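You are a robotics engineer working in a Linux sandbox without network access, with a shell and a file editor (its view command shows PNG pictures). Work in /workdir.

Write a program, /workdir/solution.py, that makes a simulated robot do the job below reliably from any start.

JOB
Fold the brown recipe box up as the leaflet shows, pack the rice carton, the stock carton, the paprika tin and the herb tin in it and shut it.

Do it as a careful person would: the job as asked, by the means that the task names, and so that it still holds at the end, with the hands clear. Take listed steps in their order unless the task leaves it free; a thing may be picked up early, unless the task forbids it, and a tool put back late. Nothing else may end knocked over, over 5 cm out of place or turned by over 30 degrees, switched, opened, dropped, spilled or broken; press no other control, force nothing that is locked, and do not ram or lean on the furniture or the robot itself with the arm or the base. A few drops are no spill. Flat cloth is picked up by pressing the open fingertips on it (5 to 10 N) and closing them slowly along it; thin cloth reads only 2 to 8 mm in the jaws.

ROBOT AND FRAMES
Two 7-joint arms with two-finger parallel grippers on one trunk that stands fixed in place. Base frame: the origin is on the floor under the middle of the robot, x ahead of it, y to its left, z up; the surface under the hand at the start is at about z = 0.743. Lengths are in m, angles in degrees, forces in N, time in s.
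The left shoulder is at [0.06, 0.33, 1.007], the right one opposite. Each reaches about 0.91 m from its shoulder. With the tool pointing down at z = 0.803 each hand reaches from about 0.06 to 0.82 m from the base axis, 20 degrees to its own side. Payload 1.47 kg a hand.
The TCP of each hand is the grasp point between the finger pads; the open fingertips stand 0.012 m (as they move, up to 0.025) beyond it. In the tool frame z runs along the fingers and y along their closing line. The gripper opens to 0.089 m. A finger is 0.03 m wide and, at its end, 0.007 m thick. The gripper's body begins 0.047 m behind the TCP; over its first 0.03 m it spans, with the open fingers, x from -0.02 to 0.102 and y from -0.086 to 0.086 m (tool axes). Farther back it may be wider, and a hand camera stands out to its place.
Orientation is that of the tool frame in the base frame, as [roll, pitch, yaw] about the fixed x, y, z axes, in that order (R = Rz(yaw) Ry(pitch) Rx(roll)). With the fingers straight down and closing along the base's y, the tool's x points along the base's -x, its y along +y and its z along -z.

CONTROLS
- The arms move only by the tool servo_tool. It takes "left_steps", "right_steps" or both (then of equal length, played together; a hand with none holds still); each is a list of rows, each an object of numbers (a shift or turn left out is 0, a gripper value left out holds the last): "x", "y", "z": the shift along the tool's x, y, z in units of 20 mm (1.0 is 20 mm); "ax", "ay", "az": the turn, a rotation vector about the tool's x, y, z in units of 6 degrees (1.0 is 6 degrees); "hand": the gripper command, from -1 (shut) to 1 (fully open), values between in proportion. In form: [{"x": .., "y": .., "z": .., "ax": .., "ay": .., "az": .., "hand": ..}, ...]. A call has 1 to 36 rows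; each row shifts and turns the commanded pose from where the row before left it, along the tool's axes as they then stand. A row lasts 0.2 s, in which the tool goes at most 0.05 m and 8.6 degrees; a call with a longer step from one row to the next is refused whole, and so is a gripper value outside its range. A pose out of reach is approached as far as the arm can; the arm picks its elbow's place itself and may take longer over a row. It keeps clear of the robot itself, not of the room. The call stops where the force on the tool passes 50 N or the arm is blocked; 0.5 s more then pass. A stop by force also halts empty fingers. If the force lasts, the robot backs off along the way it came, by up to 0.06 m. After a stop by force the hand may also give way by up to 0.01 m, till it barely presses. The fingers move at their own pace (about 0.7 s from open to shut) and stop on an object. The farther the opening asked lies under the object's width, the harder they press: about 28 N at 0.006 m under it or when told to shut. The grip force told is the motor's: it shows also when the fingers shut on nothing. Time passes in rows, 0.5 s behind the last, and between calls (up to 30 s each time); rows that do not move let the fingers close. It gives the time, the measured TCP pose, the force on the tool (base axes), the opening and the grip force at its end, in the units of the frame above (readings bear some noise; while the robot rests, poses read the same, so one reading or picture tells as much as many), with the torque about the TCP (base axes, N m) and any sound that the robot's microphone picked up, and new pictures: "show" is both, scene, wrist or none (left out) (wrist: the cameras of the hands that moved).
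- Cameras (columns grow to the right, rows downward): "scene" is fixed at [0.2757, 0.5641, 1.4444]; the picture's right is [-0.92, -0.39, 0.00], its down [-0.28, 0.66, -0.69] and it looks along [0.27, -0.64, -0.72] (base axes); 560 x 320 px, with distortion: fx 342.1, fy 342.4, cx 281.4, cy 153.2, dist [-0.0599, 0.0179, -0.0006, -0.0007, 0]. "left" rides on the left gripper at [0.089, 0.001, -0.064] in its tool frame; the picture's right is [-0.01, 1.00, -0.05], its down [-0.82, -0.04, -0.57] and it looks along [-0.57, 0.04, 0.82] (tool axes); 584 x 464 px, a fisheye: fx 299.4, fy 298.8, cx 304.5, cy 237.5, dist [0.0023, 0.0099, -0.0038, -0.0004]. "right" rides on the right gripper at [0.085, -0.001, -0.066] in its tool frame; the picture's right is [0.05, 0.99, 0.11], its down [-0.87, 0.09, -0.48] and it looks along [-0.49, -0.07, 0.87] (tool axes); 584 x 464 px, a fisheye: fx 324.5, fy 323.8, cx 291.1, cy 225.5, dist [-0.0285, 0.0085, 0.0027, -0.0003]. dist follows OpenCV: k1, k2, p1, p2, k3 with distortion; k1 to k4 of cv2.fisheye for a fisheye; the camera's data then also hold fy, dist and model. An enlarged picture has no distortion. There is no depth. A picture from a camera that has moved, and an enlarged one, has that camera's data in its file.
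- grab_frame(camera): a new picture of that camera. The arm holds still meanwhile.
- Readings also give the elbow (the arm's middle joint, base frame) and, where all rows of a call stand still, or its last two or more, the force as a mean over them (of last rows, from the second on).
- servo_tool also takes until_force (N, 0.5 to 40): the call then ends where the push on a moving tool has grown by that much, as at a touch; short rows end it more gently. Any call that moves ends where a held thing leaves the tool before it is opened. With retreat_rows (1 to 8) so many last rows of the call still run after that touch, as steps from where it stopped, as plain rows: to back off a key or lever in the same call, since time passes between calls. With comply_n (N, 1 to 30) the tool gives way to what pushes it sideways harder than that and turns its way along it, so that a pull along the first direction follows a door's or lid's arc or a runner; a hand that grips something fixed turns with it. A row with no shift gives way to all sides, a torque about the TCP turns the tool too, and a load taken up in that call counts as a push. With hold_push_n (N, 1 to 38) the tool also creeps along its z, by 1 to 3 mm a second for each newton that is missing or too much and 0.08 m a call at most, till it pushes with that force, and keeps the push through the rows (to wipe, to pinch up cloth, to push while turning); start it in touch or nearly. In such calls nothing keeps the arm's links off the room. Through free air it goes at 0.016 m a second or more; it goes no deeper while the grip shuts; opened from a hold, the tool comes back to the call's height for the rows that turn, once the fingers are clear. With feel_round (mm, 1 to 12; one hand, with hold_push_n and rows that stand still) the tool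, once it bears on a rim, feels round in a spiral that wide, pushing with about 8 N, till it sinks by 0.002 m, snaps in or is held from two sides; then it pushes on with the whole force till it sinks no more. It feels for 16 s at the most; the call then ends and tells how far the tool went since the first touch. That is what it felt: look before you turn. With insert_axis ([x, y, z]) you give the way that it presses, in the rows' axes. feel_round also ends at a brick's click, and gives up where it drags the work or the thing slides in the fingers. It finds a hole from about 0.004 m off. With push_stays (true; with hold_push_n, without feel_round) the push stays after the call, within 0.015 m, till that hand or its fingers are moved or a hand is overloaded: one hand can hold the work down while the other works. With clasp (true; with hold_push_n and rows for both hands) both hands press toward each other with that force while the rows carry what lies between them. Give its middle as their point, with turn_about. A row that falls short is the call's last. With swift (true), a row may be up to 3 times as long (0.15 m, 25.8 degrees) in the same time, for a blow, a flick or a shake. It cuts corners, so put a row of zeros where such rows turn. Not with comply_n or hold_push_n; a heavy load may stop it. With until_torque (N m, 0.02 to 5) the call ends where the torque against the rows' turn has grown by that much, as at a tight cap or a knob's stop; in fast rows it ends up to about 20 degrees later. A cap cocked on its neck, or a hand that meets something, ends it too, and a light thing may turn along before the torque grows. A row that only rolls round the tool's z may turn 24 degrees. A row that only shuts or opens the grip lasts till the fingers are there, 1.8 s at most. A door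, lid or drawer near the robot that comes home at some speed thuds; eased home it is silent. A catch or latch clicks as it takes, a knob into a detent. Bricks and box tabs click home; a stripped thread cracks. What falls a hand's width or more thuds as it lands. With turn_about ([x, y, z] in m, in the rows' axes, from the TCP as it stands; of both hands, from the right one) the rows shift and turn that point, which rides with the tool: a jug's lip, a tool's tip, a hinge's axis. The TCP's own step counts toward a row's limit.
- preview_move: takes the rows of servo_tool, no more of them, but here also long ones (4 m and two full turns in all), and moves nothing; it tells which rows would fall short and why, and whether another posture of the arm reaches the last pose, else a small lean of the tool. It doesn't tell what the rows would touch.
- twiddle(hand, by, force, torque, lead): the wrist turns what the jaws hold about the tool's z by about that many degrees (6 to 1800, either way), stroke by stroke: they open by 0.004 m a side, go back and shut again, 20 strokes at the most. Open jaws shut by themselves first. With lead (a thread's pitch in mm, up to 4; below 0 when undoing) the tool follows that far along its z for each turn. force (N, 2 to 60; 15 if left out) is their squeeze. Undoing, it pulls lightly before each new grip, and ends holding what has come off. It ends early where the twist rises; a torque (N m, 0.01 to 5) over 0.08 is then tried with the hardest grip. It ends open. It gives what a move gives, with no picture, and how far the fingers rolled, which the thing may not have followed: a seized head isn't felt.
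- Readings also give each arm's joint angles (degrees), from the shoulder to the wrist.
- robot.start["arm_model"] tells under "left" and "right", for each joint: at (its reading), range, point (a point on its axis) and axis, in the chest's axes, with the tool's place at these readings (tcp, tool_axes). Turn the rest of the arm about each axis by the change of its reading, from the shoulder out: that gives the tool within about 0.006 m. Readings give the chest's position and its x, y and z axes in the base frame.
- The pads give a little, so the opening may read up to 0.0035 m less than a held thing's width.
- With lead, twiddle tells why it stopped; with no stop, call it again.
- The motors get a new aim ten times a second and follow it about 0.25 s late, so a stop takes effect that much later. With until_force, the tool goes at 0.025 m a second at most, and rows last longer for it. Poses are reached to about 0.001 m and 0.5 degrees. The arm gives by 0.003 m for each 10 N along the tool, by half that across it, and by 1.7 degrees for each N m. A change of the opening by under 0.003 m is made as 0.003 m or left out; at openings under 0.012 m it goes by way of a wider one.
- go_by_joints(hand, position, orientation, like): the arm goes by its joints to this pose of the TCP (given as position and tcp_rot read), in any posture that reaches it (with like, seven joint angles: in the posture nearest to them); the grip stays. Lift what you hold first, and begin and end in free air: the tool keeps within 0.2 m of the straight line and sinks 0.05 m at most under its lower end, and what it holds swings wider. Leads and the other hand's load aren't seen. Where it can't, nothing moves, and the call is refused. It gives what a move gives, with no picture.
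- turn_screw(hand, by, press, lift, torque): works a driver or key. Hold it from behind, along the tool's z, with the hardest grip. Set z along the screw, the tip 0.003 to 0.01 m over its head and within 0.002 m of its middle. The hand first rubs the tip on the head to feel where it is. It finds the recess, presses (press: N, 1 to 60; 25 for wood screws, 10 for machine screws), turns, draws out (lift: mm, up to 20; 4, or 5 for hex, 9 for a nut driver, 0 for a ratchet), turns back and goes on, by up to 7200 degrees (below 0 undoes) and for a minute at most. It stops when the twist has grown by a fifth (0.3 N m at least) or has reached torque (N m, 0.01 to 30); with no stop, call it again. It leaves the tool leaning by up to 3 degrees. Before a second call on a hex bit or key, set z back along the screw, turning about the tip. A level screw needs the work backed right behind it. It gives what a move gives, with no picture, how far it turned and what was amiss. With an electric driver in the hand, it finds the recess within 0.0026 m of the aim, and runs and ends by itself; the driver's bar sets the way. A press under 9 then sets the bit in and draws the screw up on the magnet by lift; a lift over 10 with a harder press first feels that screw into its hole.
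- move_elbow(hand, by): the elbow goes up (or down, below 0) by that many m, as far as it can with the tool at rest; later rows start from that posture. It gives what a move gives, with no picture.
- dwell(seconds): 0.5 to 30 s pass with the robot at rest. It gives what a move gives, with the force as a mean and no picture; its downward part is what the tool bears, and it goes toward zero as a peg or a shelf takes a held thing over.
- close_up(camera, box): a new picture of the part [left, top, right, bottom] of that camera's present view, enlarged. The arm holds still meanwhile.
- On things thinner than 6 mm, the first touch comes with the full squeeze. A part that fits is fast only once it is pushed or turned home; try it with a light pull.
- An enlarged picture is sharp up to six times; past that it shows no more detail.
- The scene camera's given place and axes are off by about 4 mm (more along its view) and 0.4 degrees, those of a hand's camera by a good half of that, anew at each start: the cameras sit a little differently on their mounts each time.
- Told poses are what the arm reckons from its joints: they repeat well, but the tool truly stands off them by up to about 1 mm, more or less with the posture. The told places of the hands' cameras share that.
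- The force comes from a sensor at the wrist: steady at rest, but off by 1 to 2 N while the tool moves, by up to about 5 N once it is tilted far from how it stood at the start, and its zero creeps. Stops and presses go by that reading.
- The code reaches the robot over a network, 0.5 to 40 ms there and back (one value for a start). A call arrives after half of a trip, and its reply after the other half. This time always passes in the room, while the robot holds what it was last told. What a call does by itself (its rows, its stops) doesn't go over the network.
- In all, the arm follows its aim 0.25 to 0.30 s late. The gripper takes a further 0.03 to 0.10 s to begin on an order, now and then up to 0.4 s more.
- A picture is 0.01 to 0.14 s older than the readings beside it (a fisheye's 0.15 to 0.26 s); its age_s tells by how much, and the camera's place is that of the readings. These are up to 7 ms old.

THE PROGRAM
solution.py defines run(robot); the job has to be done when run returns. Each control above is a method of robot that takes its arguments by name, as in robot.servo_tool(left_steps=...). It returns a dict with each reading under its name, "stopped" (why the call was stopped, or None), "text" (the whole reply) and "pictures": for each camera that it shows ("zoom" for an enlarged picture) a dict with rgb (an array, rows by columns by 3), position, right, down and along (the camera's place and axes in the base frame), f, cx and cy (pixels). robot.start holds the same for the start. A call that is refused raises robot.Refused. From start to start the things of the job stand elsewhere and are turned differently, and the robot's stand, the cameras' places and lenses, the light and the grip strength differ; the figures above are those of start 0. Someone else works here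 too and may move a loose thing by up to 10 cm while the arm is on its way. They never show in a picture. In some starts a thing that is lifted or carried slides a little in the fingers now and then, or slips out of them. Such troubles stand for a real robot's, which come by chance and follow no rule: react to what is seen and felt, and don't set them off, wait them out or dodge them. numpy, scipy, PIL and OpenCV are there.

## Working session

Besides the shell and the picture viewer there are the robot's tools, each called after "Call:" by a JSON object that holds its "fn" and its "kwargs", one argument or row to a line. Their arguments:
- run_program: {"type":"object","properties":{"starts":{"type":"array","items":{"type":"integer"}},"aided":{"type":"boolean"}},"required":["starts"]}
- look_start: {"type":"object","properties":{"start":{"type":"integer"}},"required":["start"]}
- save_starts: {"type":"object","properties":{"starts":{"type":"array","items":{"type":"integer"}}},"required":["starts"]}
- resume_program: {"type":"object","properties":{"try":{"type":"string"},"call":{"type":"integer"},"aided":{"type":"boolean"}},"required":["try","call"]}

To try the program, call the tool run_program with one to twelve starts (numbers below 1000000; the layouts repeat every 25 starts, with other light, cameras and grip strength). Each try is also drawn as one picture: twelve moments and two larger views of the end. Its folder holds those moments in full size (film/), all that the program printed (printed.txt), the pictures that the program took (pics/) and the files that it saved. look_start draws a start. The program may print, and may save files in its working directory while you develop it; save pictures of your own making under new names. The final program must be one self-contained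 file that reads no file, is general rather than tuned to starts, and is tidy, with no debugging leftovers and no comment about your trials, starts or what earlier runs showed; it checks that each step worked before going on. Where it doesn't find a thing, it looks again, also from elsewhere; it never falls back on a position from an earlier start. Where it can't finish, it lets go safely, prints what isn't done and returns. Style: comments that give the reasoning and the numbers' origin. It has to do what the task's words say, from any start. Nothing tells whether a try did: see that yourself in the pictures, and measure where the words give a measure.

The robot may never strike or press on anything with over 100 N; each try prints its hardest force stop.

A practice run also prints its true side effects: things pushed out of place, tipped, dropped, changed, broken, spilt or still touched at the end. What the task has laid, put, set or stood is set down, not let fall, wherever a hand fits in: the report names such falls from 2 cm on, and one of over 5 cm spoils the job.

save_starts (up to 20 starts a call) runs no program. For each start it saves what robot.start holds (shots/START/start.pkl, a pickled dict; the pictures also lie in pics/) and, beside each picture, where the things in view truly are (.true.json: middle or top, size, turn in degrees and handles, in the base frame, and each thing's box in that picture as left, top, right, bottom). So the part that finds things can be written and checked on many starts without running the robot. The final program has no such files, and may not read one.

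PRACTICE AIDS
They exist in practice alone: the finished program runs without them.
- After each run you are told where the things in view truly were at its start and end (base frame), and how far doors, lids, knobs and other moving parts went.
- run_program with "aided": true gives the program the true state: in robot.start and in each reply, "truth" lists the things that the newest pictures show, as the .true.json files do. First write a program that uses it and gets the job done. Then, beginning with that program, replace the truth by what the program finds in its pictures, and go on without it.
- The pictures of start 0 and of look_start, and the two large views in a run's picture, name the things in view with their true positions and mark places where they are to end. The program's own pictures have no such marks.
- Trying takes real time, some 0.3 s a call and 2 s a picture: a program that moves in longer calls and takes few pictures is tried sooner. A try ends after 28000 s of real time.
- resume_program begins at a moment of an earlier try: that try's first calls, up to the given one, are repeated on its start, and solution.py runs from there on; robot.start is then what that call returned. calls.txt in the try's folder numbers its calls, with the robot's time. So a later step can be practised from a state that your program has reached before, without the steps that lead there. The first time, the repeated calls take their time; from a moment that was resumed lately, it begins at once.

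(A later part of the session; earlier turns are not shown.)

```bash
cd /workdir && wc -l src/*.py && cat src/a_base.py src/b_box.py
```

```text
  241 src/a_base.py
   95 src/b_box.py
  348 src/c_vision.py
  112 src/d_bench.py
  236 src/e_goods.py
  460 src/f_fold.py
   24 src/g_run.py
 1516 total
import re

import cv2
import numpy as np
from scipy import ndimage, optimize
from scipy.spatial.transform import Rotation

HANDS = ("left", "right")
SIDE = {"left": -1, "right": 1}
OTHER = {"left": "right", "right": "left"}
UP = np.array([0.0, 0.0, 1.0])

# The gripper, from the robot's description.
OPEN = 0.089
FINGER_WIDTH = 0.031
FINGER_END = 0.0065
# A row may go 0.05 m and 8.6 degrees; a call has 36 rows at most.
ROW_SHIFT, ROW_TURN, CALL_ROWS, ROW_TIME = 0.045, 8.3, 36, 0.2


class Trouble(Exception):
    """A step did not work and cannot be put right."""


# ---------------------------------------------------------------- geometry

def sin(degrees):
    return np.sin(np.radians(degrees))


def cos(degrees):
    return np.cos(np.radians(degrees))


def vec(*values):
    return np.array(values, float)


def unit(v):
    v = np.asarray(v, float)
    return v / np.linalg.norm(v, axis=-1, keepdims=True)


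def turn(axis, degrees):
    return Rotation.from_rotvec(unit(axis) * np.radians(degrees)).as_matrix()


def wrap(degrees, period=360.0):
    return (degrees + period / 2) % period - period / 2


def sweep(first, last, step):
    """Values from first (left out) to last, no more than step apart."""
    return np.linspace(first, last, max(1, int(np.ceil(abs(last - first) / step))) + 1)[1:]


def tip_reach(opening):
    """How far the fingertips stand beyond the TCP. They swing on 55 mm links, which gives
    the 12 mm (open) to 25 mm of the robot's description."""
    return np.sqrt(0.055 ** 2 - (opening / 2 - 0.009) ** 2) - 0.030


def finger_thickness(height):
    """From the pad's face to the finger's back, at a height above its tip (measured on the gripper)."""
    return np.interp(height, (0.040, 0.045, 0.050, 0.058), (0.013, 0.017, 0.023, 0.033))


class Pose:
    """A hand's TCP, its axes (as columns) and its opening, in the base frame."""

    def __init__(self, p, axes, opening):
        self.p, self.axes, self.opening = np.asarray(p, float), axes, opening

    def moved(self, shift):
        return Pose(self.p + shift, self.axes, self.opening)

    def opened(self, opening):
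        return Pose(self.p, self.axes, opening)

    def turned(self, point, axis, degrees):
        r = turn(axis, degrees)
        return Pose(point + r @ (self.p - point), r @ self.axes, self.opening)

    @property
    def tip(self):
        return self.p + self.axes[:, 2] * tip_reach(self.opening)

    def extent(self, direction):
        """How far the fingertips' corners stand out from their middle in a direction."""
        x, y, _ = np.abs(direction @ self.axes)
        return x * FINGER_WIDTH / 2 + y * (self.opening / 2 + FINGER_END)

    def backed(self, direction, gap=0.0):
        """Set back so that the leading corner, not the middle, is a gap short of the tip's place."""
        return self.moved(-direction * (self.extent(direction) + gap))


def hand_axes(hand, lean, spin):
    """Tool axes from a lean (the level direction in which the wrist lies from the fingertips,
    as long as the tilt in degrees) and a spin. At spin 0 the hand's camera is on the robot's
    side, at 90 toward the other hand; the last joint allows about 0 to 320 on both arms."""
    tilt = Rotation.from_rotvec(np.radians([-lean[1], lean[0], 0.0])).as_matrix()
    return tilt @ turn(UP, -SIDE[hand] * spin) @ np.diag([-1.0, 1.0, -1.0])


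def lean_and_spin(hand, axes):
    """The inverse of hand_axes."""
    wrist = -axes[:, 2]
    level = np.hypot(wrist[0], wrist[1])
    lean = wrist[:2] / max(level, 1e-9) * np.degrees(np.arctan2(level, wrist[2]))
    x = hand_axes(hand, lean, 0).T @ axes[:, 0]
    return lean, (SIDE[hand] * np.degrees(np.arctan2(x[1], x[0])) + 45) % 360 - 45


# ---------------------------------------------------------------- the arms

class Arms:
    """Moves the hands through absolute poses. Rows count from the commanded pose, not the
    measured one, so that pose is tracked here. Both hands get rows in every call, which keeps
    up the push of a hand that holds the work."""

    def __init__(self, robot):
        self.robot, self.reply = robot, robot.start
        self.aim = {hand: self.measured(hand) for hand in HANDS}
        self.zero = {hand: np.zeros(3) for hand in HANDS}
        self.heard, self.carrying = "", False

    def measured(self, hand):
        axes = Rotation.from_euler("xyz", self.reply[hand + "_tcp_rot"], degrees=True)
        return Pose(self.reply[hand + "_position"], axes.as_matrix(), self.reply[hand + "_width"])

    def tare(self, hand):
        """The wrist sensor's zero depends on the tilt, so it is taken anew before a touch."""
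        self.zero[hand] = np.array(self.reply[hand + "_force"])

    def force(self, hand):
        return np.array(self.reply[hand + "_force"]) - self.zero[hand]

    @staticmethod
    def _row(a, b):
        shift = a.axes.T @ (b.p - a.p) / 0.02
        twist = Rotation.from_matrix(a.axes.T @ b.axes).as_rotvec(degrees=True) / 6
        grip = np.clip(2 * b.opening / OPEN - 1, -1, 1)
        return dict(zip(("x", "y", "z", "ax", "ay", "az", "hand"), map(float, [*shift, *twist, grip])))

    def _fill(self, paths, step):
        """Both hands' paths, equally long and cut into pieces that fit a row."""
        filled = {hand: [self.aim[hand]] for hand in HANDS}
        for i in range(max(len(path) for path in paths.values())):
            legs, count = {}, 1
            for hand in HANDS:
                a = filled[hand][-1]
                b = paths[hand][i] if i < len(paths.get(hand, ())) else a
                twist = Rotation.from_matrix(a.axes.T @ b.axes).as_rotvec()
                legs[hand] = a, b, twist
                count = max(count, int(np.ceil(np.linalg.norm(b.p - a.p) / step)),
                            int(np.ceil(np.degrees(np.linalg.norm(twist)) / ROW_TURN)))
            for hand, (a, b, twist) in legs.items():
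                for t in np.arange(1, count + 1) / count:
                    filled[hand].append(Pose(a.p + t * (b.p - a.p),
                                             a.axes @ Rotation.from_rotvec(t * twist).as_matrix(),
                                             a.opening + t * (b.opening - a.opening)))
        return filled

    def play(self, paths, step=ROW_SHIFT, **options):
        """Runs {hand: [poses]} together. True if an until_force touch ended it."""
        while any(paths.values()):
            filled = self._fill(paths, step)
            rows = {hand + "_steps": [self._row(a, b) for a, b in zip(poses, poses[1:CALL_ROWS + 1])]
                    for hand, poses in filled.items()}
            self.reply = self.robot.servo_tool(**rows, **options)
            self.heard += str(self.reply.get("heard", ""))
            stopped, text = self.reply["stopped"], self.reply["text"]
            row = re.search(r"stopped in row (\d+)", text)
            done = int(row.group(1)) if row else len(rows["left_steps"])
            short = [hand for hand in HANDS if hand + " hand out of reach" in text]
            for hand, poses in filled.items():
                lost = stopped or hand in short
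                self.aim[hand] = self.measured(hand).opened(poses[done].opening) if lost else poses[done]
            # The robot also stops when a flap that slides between the open fingers leaves one of them.
            false_alarm = stopped and "left the tool" in stopped and not self.carrying
            if stopped and not false_alarm and "until_force" in options:
                return True
            if short or (stopped and not false_alarm):
                raise Trouble(stopped or f"the {short[0]} hand fell short of its aim")
            paths = {hand: poses[done + (not stopped):] for hand, poses in filled.items()}
        return False

    def move(self, hand, *poses, step=ROW_SHIFT, **options):
        return self.play({hand: list(poses)}, step, **options)

    def shift(self, hand, by, step=ROW_SHIFT):
        self.move(hand, self.aim[hand].moved(by), step=step)

    def wait(self, seconds):
        self.move("left", *[self.aim["left"]] * max(1, round(seconds / ROW_TIME)))

    def route(self, hand, goal, height, start=None):
        """Poses that go up to a fingertip height, over and down to the goal. Lean and spin change
        on the way over, so the last joint always turns the way that it can. A hand that leans
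        toward its own shoulder lines up with the forearm, where the wrist flips; so the way to
        and from a lean toward the robot bulges toward the other arm."""
        start = start or self.aim[hand]
        a, b = (pose.tip + UP * max(0.0, height - pose.tip[2]) for pose in (start, goal))
        (lean_a, spin_a), (lean_b, spin_b) = (lean_and_spin(hand, pose.axes) for pose in (start, goal))
        around = any(lean[0] < -12 and SIDE[hand] * lean[1] > -12 for lean in (lean_a, lean_b))
        bulge = vec(0, SIDE[hand] * 15) * (around and np.linalg.norm(lean_b - lean_a) > 15)
        swing = np.hypot(spin_b - spin_a, np.linalg.norm(lean_b - lean_a) + 2 * np.linalg.norm(bulge))
        count = int(max(np.linalg.norm(b - a) / ROW_SHIFT, swing / ROW_TURN) * 1.1) + 1
        poses = [start.moved(a - start.tip)]
        for t in np.arange(1, count + 1) / count:
            lean = lean_a + t * (lean_b - lean_a) + 4 * t * (1 - t) * bulge
            axes = hand_axes(hand, lean, spin_a + t * (spin_b - spin_a))
            poses.append(Pose(a + t * (b - a) - axes[:, 2] * tip_reach(goal.opening), axes, goal.opening))
        # Stops act 0.25 s late; at 12 mm a row a knock on the way down stays well under 100 N.
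        return poses + [goal.moved(UP * z) for z in sweep(b[2] - goal.tip[2], 0, 0.012)]

    def reseat(self, hand, pose):
        """Goes to a pose in the posture that all later moves count on: elbow up and a little
        outward, wrist not flipped, last joint far from its ends."""
        orientation = Rotation.from_matrix(pose.axes).as_euler("xyz", degrees=True)
        self.reply = self.robot.go_by_joints(hand=hand, position=pose.p.tolist(), orientation=orientation.tolist(),
                                             like=[20, -15, -5, 130, -2, 62, -78])
        self.aim[hand] = pose.opened(self.aim[hand].opening)

    def press(self, hand, direction, newtons, travel, step=0.0015):
        """Advances in small steps until the hand pushes with that force; False if it has gone
        the travel without. Arm and fingers together give about 1 mm for 2.2 N."""
        gone = 0.0
        for _ in range(int(travel / step) + 6):
            missing = newtons + self.force(hand) @ direction
            if abs(missing) < 0.15 * newtons + 0.3:
                return True
            if gone >= travel:
                break
            advance = np.clip(missing / 2200, -step, step)
            self.shift(hand, direction * advance)
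            gone += advance
        return -self.force(hand) @ direction > 0.5 * newtons


# ---------------------------------------------------------------- the box

CARD = 0.003


def cut_pattern(length, width, height):
    """The flat blank that the leaflet draws, for a box of that size. Coordinates: u along the
    box's length to the right, v from the front wall toward the lid, from the floor's middle.
    Gives {panel: (parent, a point of its crease, the way it points from there, outline)}.
    The allowances are the die's: one card thickness for each layer that a panel has to pass."""
    a, b = length / 2, width / 2
    ear, lid = a - 0.0035, a - 0.0112
    rim = b + height
    nose = rim + width - 0.003
    ear_end, wing, tuck = ear + b - 0.0045, 0.85 * height, 0.9 * height
    inner, inner_end = a + height + 0.007, a + 2 * height + 0.0057

    def both(half):
        return half + [(-u, v) for u, v in half[::-1]]

    panels = {
        "floor": (None, (0, 0), (0, 1), both([(a, -b), (a, b)])),
        "front": ("floor", (0, -b), (0, -1), both([(ear, -rim), (ear, -b)])),
        "back": ("floor", (0, b), (0, 1), both([(ear, b), (ear, rim)])),
        "lid": ("back", (0, rim), (0, 1), both([(lid, rim), (lid, nose)])),
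        "tuck": ("lid", (0, nose), (0, 1), both([
            (lid - 0.003, nose), (lid - 0.004, nose + tuck - 0.02),
            (lid - 0.010, nose + tuck - 0.006), (lid - 0.024, nose + tuck)])),
    }
    for hand, s in SIDE.items():
        half = {
            "outer": ("floor", a, [(a, -b - 0.001), (a + height, -b - 0.001),
                                   (a + height, b + 0.001), (a, b + 0.001)]),
            "top": (hand + " outer", a + height, [(a + height, 0.0025 - b), (inner, 0.0025 - b),
                                                  (inner, b - 0.0025), (a + height, b - 0.0025)]),
            "inner": (hand + " top", inner, [(inner, 0.0025 - b), (inner_end, 0.006 - b),
                                             (inner_end, b - 0.006), (inner, b - 0.0025)]),
            "wing": ("lid", lid, [(lid, rim + 0.003), (lid + 0.15 * wing, rim + 0.0045),
                                  (lid + 0.45 * wing, rim + 0.11 * width),
                                  (lid + 0.72 * wing, rim + 0.24 * width),
                                  (lid + wing, rim + 0.44 * width), (lid + wing, nose - 0.027),
                                  (lid, nose - 0.008)]),
        }
        for wall, t in (("front", -1), ("back", 1)):
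            outline = [(ear, b + 0.0035), (ear_end, b + 0.003), (ear_end, rim - 0.018),
                       (ear + 0.6 * (ear_end - ear), rim - 0.0045), (ear, rim - 0.002)]
            half[wall + " ear"] = (wall, ear, [(u, t * v) for u, v in outline[::t]])
        for name, (parent, crease, outline) in half.items():
            panels[f"{hand} {name}"] = (parent, (s * crease, 0), (s, 0), [(s * u, v) for u, v in outline[::s]])
    return panels


class Box:
    """Where the box lies, how large it is and how far each crease is folded (degrees).
    Its origin is on the table under the floor's middle; at heading 0 the lid points along x."""

    def __init__(self, origin, heading, size, folds=None):
        self.origin, self.heading = np.array(origin, float), float(heading)
        self.length, self.width, self.height = self.size = tuple(size)
        self.folds = dict(folds or {})

    @property
    def axes(self):
        return turn(UP, self.heading - 90)

    def moved(self, origin, heading):
        return Box(origin, heading, self.size, self.folds)

    def way(self, hand, out, back, up):
        """A direction, with the first coordinate counted toward that hand's own side."""
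        return self.axes @ vec(SIDE[hand] * out, back, up)

    def at(self, hand, out, back, up):
        return self.origin + self.way(hand, out, back, up)

    def pose(self, hand, tip, lean=(0, 0), spin=0, opening=0.0):
        """The hand with the middle of its fingertips at a point, leaning (outward, backward)."""
        axes = hand_axes(hand, self.way(hand, *lean, 0), spin - SIDE[hand] * self.heading)
        return Pose(tip - axes[:, 2] * tip_reach(opening), axes, opening)

    def panels(self):
        """{panel: (outline of its middle plane, normal of its inner face)} in the base frame."""
        frames, placed = {None: (self.axes, self.origin + UP * CARD / 2)}, {}
        for name, (parent, crease, way, outline) in cut_pattern(*self.size).items():
            r, t = frames[parent]
            fold = turn((way[1], -way[0], 0), self.folds.get(name, 0.0))
            crease = vec(*crease, 0)
            r, t = frames[name] = r @ fold, t + r @ (crease - fold @ crease)
            placed[name] = np.array(outline) @ r[:, :2].T + t, r[:, 2]
        return placed

    def outlines(self):
        return [outline for outline, _ in self.panels().values()]
```

```bash
cd /workdir && cat src/c_vision.py
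```

```text
# ---------------------------------------------------------------- seeing

# A hand camera's stated place is off by about 2 mm (more along its view) and 0.2 degrees.
MOUNT_SPREAD = vec(0.002, 0.002, 0.003, 0.004, 0.004, 0.004)
# The map of the table: 3 mm cells over all that the hands can reach.
CELL = 0.003
MAP = np.stack(np.meshgrid(np.arange(0.15, 1.0, CELL), np.arange(-0.66, 0.66, CELL), indexing="ij"), -1)


def at_height(xy, z):
    return np.concatenate([xy, np.full((*np.shape(xy)[:-1], 1), z)], -1)


def cells(points):
    """Map cells of base-frame points, as (column, row) for OpenCV."""
    return np.round((np.asarray(points)[..., :2] - MAP[0, 0]) / CELL).astype(np.int32)[..., ::-1]


def footprint(outlines, margin=0.0):
    """The map cells within a margin of these convex outlines."""
    mask = np.zeros(MAP.shape[:2], np.uint8)
    for outline in outlines:
        cv2.fillConvexPoly(mask, cv2.convexHull(np.ascontiguousarray(cells(outline))), 1)
    return ndimage.distance_transform_edt(mask == 0) * CELL <= margin if mask.any() else mask > 0


class Camera:
    """What is learnt of a hand camera: the error of its mount, and the table's colour in it."""

    def __init__(self):
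        self.mount, self.white = np.zeros(6), np.ones(3)


class View:
    """One picture of a hand's fisheye camera."""

    def __init__(self, picture, camera):
        self.camera, self.rgb = camera, picture["rgb"].astype(np.float32)
        self.stated = np.array(picture["position"]), np.column_stack([picture[k] for k in ("right", "down", "along")])
        self.focal, self.centre = vec(picture["f"], picture["fy"]), vec(picture["cx"], picture["cy"])
        self.distortion = np.polynomial.Polynomial([1.0, *picture["dist"]])
        # The fingers and the lens's rim are black, and the gripper's body fills the lowest rows.
        soft = cv2.blur(self.rgb, (3, 3))
        black = (soft.max(2) < 65) & (np.ptp(soft, axis=2) < 12)
        self.valid = ~ndimage.binary_dilation(ndimage.binary_opening(black, iterations=2), iterations=3)
        self.valid[int(0.82 * len(black)):] = False

    def pose(self, mount=None):
        mount = self.camera.mount if mount is None else mount
        position, axes = self.stated
        return position + axes @ mount[:3], axes @ cv2.Rodrigues(mount[3:])[0]

    def project(self, points, mount=None):
        position, axes = self.pose(mount)
        local = (points - position) @ axes
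        radius = np.linalg.norm(local[..., :2], axis=-1, keepdims=True) + 1e-12
        angle = np.minimum(np.arctan2(radius, local[..., 2:]), 1.5)
        return self.centre + self.focal * local[..., :2] / radius * angle * self.distortion(angle ** 2)

    def rays(self, pixels):
        flat = (pixels - self.centre) / self.focal
        radius = angle = np.linalg.norm(flat, axis=-1, keepdims=True) + 1e-12
        for _ in range(5):
            angle = np.minimum(radius / self.distortion(np.minimum(angle, 1.5) ** 2), 1.5)
        return np.concatenate([flat / radius * np.sin(angle), np.cos(angle)], -1) @ self.pose()[1].T

    def sample(self, image, pixels):
        """The image at these pixels; NaN where the picture shows nothing of the room."""
        image = image.astype(np.float32)
        image[~self.valid] = np.nan
        return cv2.remap(image, pixels.astype(np.float32), None, cv2.INTER_LINEAR, borderValue=[np.nan] * 3)

    def from_above(self, image, z):
        return self.sample(image, self.project(at_height(MAP, z)))

    @property
    def colour(self):
        """Log colour against the table's: differences of its channels are free of shade and cast."""
        return np.log((self.rgb + 4) / (self.camera.white + 4))


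def warmth(colour):
    """Red over blue: 0 on the table, 0.2 and more on brown card."""
    return colour[..., 0] - colour[..., 2]


def fuse(layers):
    """The median of several views' maps. What lies off the table's plane differs and drops out."""
    layers = np.sort(layers, axis=0)
    seen = np.isfinite(layers).sum(0, keepdims=True)
    return sum(np.take_along_axis(layers, np.maximum(i, 0), 0)[0] for i in ((seen - 1) // 2, seen // 2)) / 2


def balance(views, z):
    """The table is the brightest large surface before the robot; its colour serves as white."""
    before = (np.abs(MAP[..., 0] - 0.6) < 0.2) & (np.abs(MAP[..., 1]) < 0.38)
    for camera in {view.camera for view in views}:
        bright = []
        for view in (view for view in views if view.camera is camera):
            rgb = view.from_above(view.rgb, z)[before]
            low, high = np.nanpercentile(rgb[:, 1], (72, 92))
            bright.append(np.median(rgb[(rgb[:, 1] >= low) & (rgb[:, 1] <= high)], axis=0))
        camera.white = np.mean(bright, axis=0)


def hits(panels, eye, rays):
    """How far each ray goes before it meets the card; the panels are convex slabs."""
    first = np.full(len(rays), np.inf)
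    for outline, normal in panels.values():
        sides = unit(np.cross(np.roll(outline, -1, 0) - outline, normal))
        planes = np.vstack([sides, normal, -normal])
        face = (outline[0] - eye) @ normal
        room = np.r_[np.sum((outline - eye) * sides, 1), CARD / 2 + face, CARD / 2 - face]
        slope = rays @ planes.T + 1e-12
        enter = np.where(slope < 0, room / slope, 0).max(1)
        leave = np.where(slope > 0, room / slope, np.inf).min(1)
        first = np.where(enter < leave, np.minimum(first, enter), first)
    return first


def card_edges(box):
    """Both ends of every edge of both faces of every panel."""
    return np.concatenate([np.stack([outline, np.roll(outline, -1, 0)], 1) + side * normal
                           for outline, normal in box.panels().values() for side in (-CARD / 2, CARD / 2)])


class Outline:
    """Points on the box's expected silhouette in a view, each paired with the place within
    reach where the picture turns from card to table."""

    def __init__(self, view, box, reach):
        self.view, eye, panels, edges = view, view.pose()[0], box.panels(), card_edges(box)
        counts = np.ceil(np.linalg.norm(edges[:, 1] - edges[:, 0], axis=1) / 0.006).astype(int)
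        edge = np.tile(np.repeat(np.arange(len(edges)), counts), 2)
        share = np.tile(np.concatenate([(np.arange(n) + 0.5) / n for n in counts]), 2)[:, None]
        along = edges[edge, 1] - edges[edge, 0]
        points = edges[edge, 0] + share * along
        pixels = view.project(points)
        normals = unit(view.project(points + 0.01 * along) - pixels + 1e-9)[:, ::-1] * (1, -1)
        normals[len(edge) // 2:] *= -1
        keep = np.isfinite(view.sample(view.rgb[..., 0], pixels[None])[0])
        for gap in (0.15, 2.0, 5.0):
            keep[keep] = np.isinf(hits(panels, eye, view.rays((pixels + gap * normals)[keep])))
        self.expected = np.count_nonzero(keep)
        metres = np.linalg.norm(points - eye, axis=1) / view.focal[0]
        offsets = np.full(len(edge), np.nan)
        if self.expected:
            offsets[keep] = self._search(pixels[keep], normals[keep], reach / metres[keep])
        found = np.isfinite(offsets)
        self.edge, self.share, self.normals, self.metres = edge[found], share[found], normals[found], metres[found]
        self.targets = (pixels + offsets[:, None] * normals)[found]

    def _search(self, pixels, normals, reach):
        """Colour tells the card's edge from a shadow's; the blue channel then places it finely."""
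        steps = np.arange(-reach.max() - 6, reach.max() + 6, 0.5)
        lines = pixels[:, None] + steps[:, None] * normals[:, None]
        card = self.view.sample(np.clip(cv2.blur(warmth(self.view.colour), (2, 2)), 0.02, 0.25), lines)
        drop = np.nan_to_num(ndimage.correlate1d(card, np.r_[[1] * 7, 0, 0, 0, [-1] * 7] / 7, axis=1))
        distance = np.abs(steps) / (reach[:, None] + 1)
        best = np.argmax(drop * (1 - 0.3 * distance) * (distance < 1), axis=1)
        rise = np.nan_to_num(np.gradient(self.view.sample(self.view.rgb[..., 2], lines), axis=1))
        rise = np.maximum(rise, 0) ** 3 * (np.abs(steps - steps[best, None]) <= 2.5) + 1e-9
        return np.where(drop[np.arange(len(best)), best] > 0.07, rise @ steps / rise.sum(1), np.nan)

    def errors(self, edges, mount=None):
        """In metres, across the silhouette."""
        points = edges[self.edge, 0] * (1 - self.share) + edges[self.edge, 1] * self.share
        return np.sum((self.view.project(points, mount) - self.targets) * self.normals, 1) * self.metres


def fit_box(views, box, folds=(), reaches=(0.025, 0.012, 0.005, 0.003), height_doubt=None):
    """Moves the box, and turns the named folds, until its silhouette lies on the pictures'.
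    With a height_doubt (m), its size, the table's height and the cameras' mounts are fitted too.
    Gives the box and the share of its silhouette that agrees within 2 mm."""
    survey = height_doubt is not None
    cameras = list({view.camera: None for view in views}) * survey
    start = np.r_[box.origin[:2], box.heading, [box.folds.get(name, 0.0) for name in folds]]
    spread = np.r_[0.01, 0.01, 5.0, [5.0] * len(folds)]
    if survey:
        start = np.concatenate([start, [box.origin[2], *box.size], *(camera.mount for camera in cameras)])
        spread = np.concatenate([spread, [height_doubt, 0.01, 0.01, 0.01], *[MOUNT_SPREAD / 4] * len(cameras)])

    def unpack(values):
        (x, y, heading), angles, rest = np.split(values, (3, 3 + len(folds)))
        z, *size = rest[:4] if survey else (box.origin[2], *box.size)
        mounts = dict(zip(cameras, rest[4:].reshape(-1, 6)))
        return Box((x, y, z), heading, size, {**box.folds, **dict(zip(folds, angles))}), mounts

    def errors(change):
        trial, mounts = unpack(start + change * spread)
        edges = card_edges(trial)
        return np.concatenate([outline.errors(edges, mounts.get(outline.view.camera)) for outline in outlines])

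    change, fitted = np.zeros(len(start)), box
    for reach in reaches:
        outlines = [Outline(view, fitted, reach) for view in views]
        change = optimize.least_squares(lambda c: np.r_[errors(c) / (reach / 3), c], change,
                                        loss="cauchy", max_nfev=15, ftol=1e-4).x
        fitted, mounts = unpack(start + change * spread)
        for camera, mount in mounts.items():
            camera.mount = mount
    return fitted, np.count_nonzero(np.abs(errors(change)) < 0.002) / max(40, sum(o.expected for o in outlines))


def search_box(views, box, headings):
    """The place and heading at which the panels that lie flat best cover the card in the map."""
    card = np.nan_to_num(np.clip(fuse([view.from_above(warmth(view.colour), box.origin[2]) for view in views])
                                 / 0.1 - 1, -1, 1))
    middle, best = MAP[len(MAP) // 2, MAP.shape[1] // 2], (-np.inf, None)
    for heading in headings:
        panels = Box((*middle, 0), heading, box.size, box.folds).panels().values()
        outlines = [outline for outline, _ in panels if outline[:, 2].max() < 1.2 * box.height]
        inside = footprint(outlines)
        around = footprint(outlines, 0.04) & ~inside
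        score = cv2.filter2D(card, -1, inside / inside.sum() - around / around.sum(), borderType=cv2.BORDER_CONSTANT)
        if score.max() > best[0]:
            place = MAP[np.unravel_index(score.argmax(), score.shape)]
            best = score.max(), Box((*place, box.origin[2]), heading, box.size, box.folds)
    return best[1]


class Table:
    """The clear part of the table: its front and side edges and the foot of the leaflet's board,
    each as (direction toward the inside, place along that direction)."""

    def __init__(self, views, z, covered):
        """covered: the map cells of the box and the goods, whose edges are not the table's."""
        colour = cv2.GaussianBlur(fuse([view.from_above(view.colour, z) for view in views]), (3, 3), 0)
        colour[covered] = np.nan
        bare = cv2.blur(np.float32(np.abs(np.diff(colour, axis=2)).max(2) < 0.06), (5, 5)) > 0.25

        def edge_finder(image):
            """Finds the straight line along which the image most often rises toward the inside."""
            slope = np.nan_to_num(np.stack(np.gradient(image), -1))
            sharp = bare & (np.linalg.norm(slope, axis=2) > 0.015)

            def edge(inward, near, far):
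                way = vec(cos(inward), sin(inward))
                votes, places = np.histogram(MAP[sharp] @ way, np.arange(near, far, 0.001),
                                             weights=np.clip(slope[sharp] @ way, -0.08, 0.08))
                votes = ndimage.gaussian_filter1d(votes, 2)
                return votes.max(), inward, places[votes.argmax()] + 0.0005
            return edge

        # The table is brighter than the floor and the cupboards, and warmer than white paper.
        rim, foot = edge_finder(colour[..., 2]), edge_finder(2 * np.minimum(warmth(colour), 0.02))
        edges = max(((rim(a, 0.21, 0.52), rim(a + 90, -0.55, -0.2), rim(a - 90, -0.55, -0.2))
                     for a in np.arange(-20, 20, 0.2)), key=lambda found: sum(edge[0] for edge in found))
        _, self.heading, self.front = edges[0]
        leaflet = max(foot(self.heading + a, -self.front - 0.7, -self.front - 0.44) for a in range(168, 193))
        self.edges = [(vec(cos(inward), sin(inward)), place) for _, inward, place in (*edges, leaflet)]

    def depth(self, points, edges=slice(None)):
        """How far points lie inside the nearest of these edges."""
        return np.min([points[..., :2] @ way - place for way, place in self.edges[edges]], axis=0)


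# The goods are told by their print: tests on log(red / green) and log(blue / green).
PRINTS = {
    "rice carton": lambda red, blue: (blue > 0.25) & (red < -0.1),
    "stock carton": lambda red, blue: (blue < -0.45) & (red > -0.1) & (red < -0.5 * blue),
    "paprika tin": lambda red, blue: (red > 0.35) & (np.abs(blue) < 0.3 * red),
    "herb tin": lambda red, blue: (red < -0.2) & (blue < 0.0),
}


class Item:
    """A carton (a block) or a tin (a drum). Its size is (length, width, height); at heading 0
    the length lies along x."""

    def __init__(self, name, foot, heading, size):
        self.name, self.foot, self.heading, self.size = name, np.array(foot, float), heading, np.array(size, float)
        self.round = name.endswith("tin")

    def moved(self, foot, heading):
        return Item(self.name, foot, heading, self.size)

    def outline(self, share_of_height=0.0):
        angles = np.arange(0, 360, 10)
        shape = np.c_[cos(angles), sin(angles)] if self.round else vec((1, 1), (-1, 1), (-1, -1), (1, -1))
        return self.foot + at_height(shape / 2, share_of_height) * self.size @ turn(UP, self.heading).T

    def printed(self):
        """Points that span the coloured part: all of a carton, the label inside a tin's rim."""
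        top = self.outline(1.0)
        return top - 0.045 * (top - top.mean(0)) if self.round else np.vstack([top, self.outline()])


def print_mask(view, name):
    red, green, blue = np.moveaxis(view.colour, 2, 0)
    return ndimage.binary_opening(PRINTS[name](red - green, blue - green), np.ones((2, 2))) & view.valid


def fit_item(views, item, size_spread):
    """Fits an item to the patch of its colour: in every view and every direction, the patch
    reaches as far as the item's farthest corner. None if it is not seen there."""
    angles = np.arange(0, 360, 15)
    ways, patches = np.array([cos(angles), sin(angles)]), []
    for view in views:
        labels, _ = ndimage.label(ndimage.binary_closing(print_mask(view, item.name), iterations=3))
        pixels = np.argwhere(labels)[:, ::-1]
        eye = view.pose()[0]
        toward = item.foot + UP * item.size[2] - eye
        near = pixels[np.linalg.norm(np.cross(view.rays(pixels), toward), axis=1) < 0.035]
        if len(near) < 25:
            continue
        pixels = np.argwhere(labels == np.bincount(labels[near[:, 1], near[:, 0]]).argmax())[:, ::-1]
        across = np.linalg.svd(toward[None])[2][1:]

        def flatten(rays, toward=toward, across=across):
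            return rays @ across.T @ ways * (toward @ toward / (rays @ toward))[:, None]

        spans = flatten(view.rays(pixels))
        column, row = pixels[spans.argmax(0)].T
        open_to_view = ndimage.binary_erosion(view.valid, iterations=5)[row, column]
        # Blur washes out the patch's outermost pixel.
        patches.append((eye, flatten, spans.max(0) + np.linalg.norm(toward) / view.focal[0], open_to_view))
    if sum(patch[3].sum() for patch in patches) < 16:
        return None
    start, spread = np.r_[item.foot[:2], item.heading, item.size], np.r_[0.05, 0.05, 200, [size_spread] * 3]

    def build(values):
        x, y, heading, length, width, height = values
        return Item(item.name, (x, y, item.foot[2]), heading, (length, length if item.round else width, height))

    def errors(values):
        points = build(values).printed()
        return np.concatenate([(flatten(points - eye).max(0) - spans)[use] for eye, flatten, spans, use in patches])

    best = min((optimize.least_squares(lambda v: np.r_[errors(v) / 0.0015, (v - start) / spread],
                                       start + (0, 0, turned, 0, 0, 0), x_scale=spread, loss="soft_l1")
                for turned in ((0,) if item.round else (0, 60, -60))), key=lambda result: result.cost)
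    found = build(best.x)
    if found.size[1] > found.size[0]:
        found = Item(item.name, found.foot, found.heading + 90, found.size[[1, 0, 2]])
    return found if np.median(np.abs(errors(best.x))) < 0.002 and found.size.min() > 0.015 else None


def search_item(views, name, z):
    """Looks for an item all over the map. Its top shows at one place in every view."""
    layers = np.array([view.from_above(print_mask(view, name), z + 0.028) for view in views])
    votes = ndimage.gaussian_filter(np.nansum(layers, 0) / (np.isfinite(layers).sum(0) + 1), 0.012 / CELL)
    if votes.max() < 0.04:
        return None
    place = MAP[np.unravel_index(votes.argmax(), votes.shape)]
    return fit_item(views, Item(name, (*place, z), 0.0, (0.07, 0.045, 0.03)), 0.03)
```

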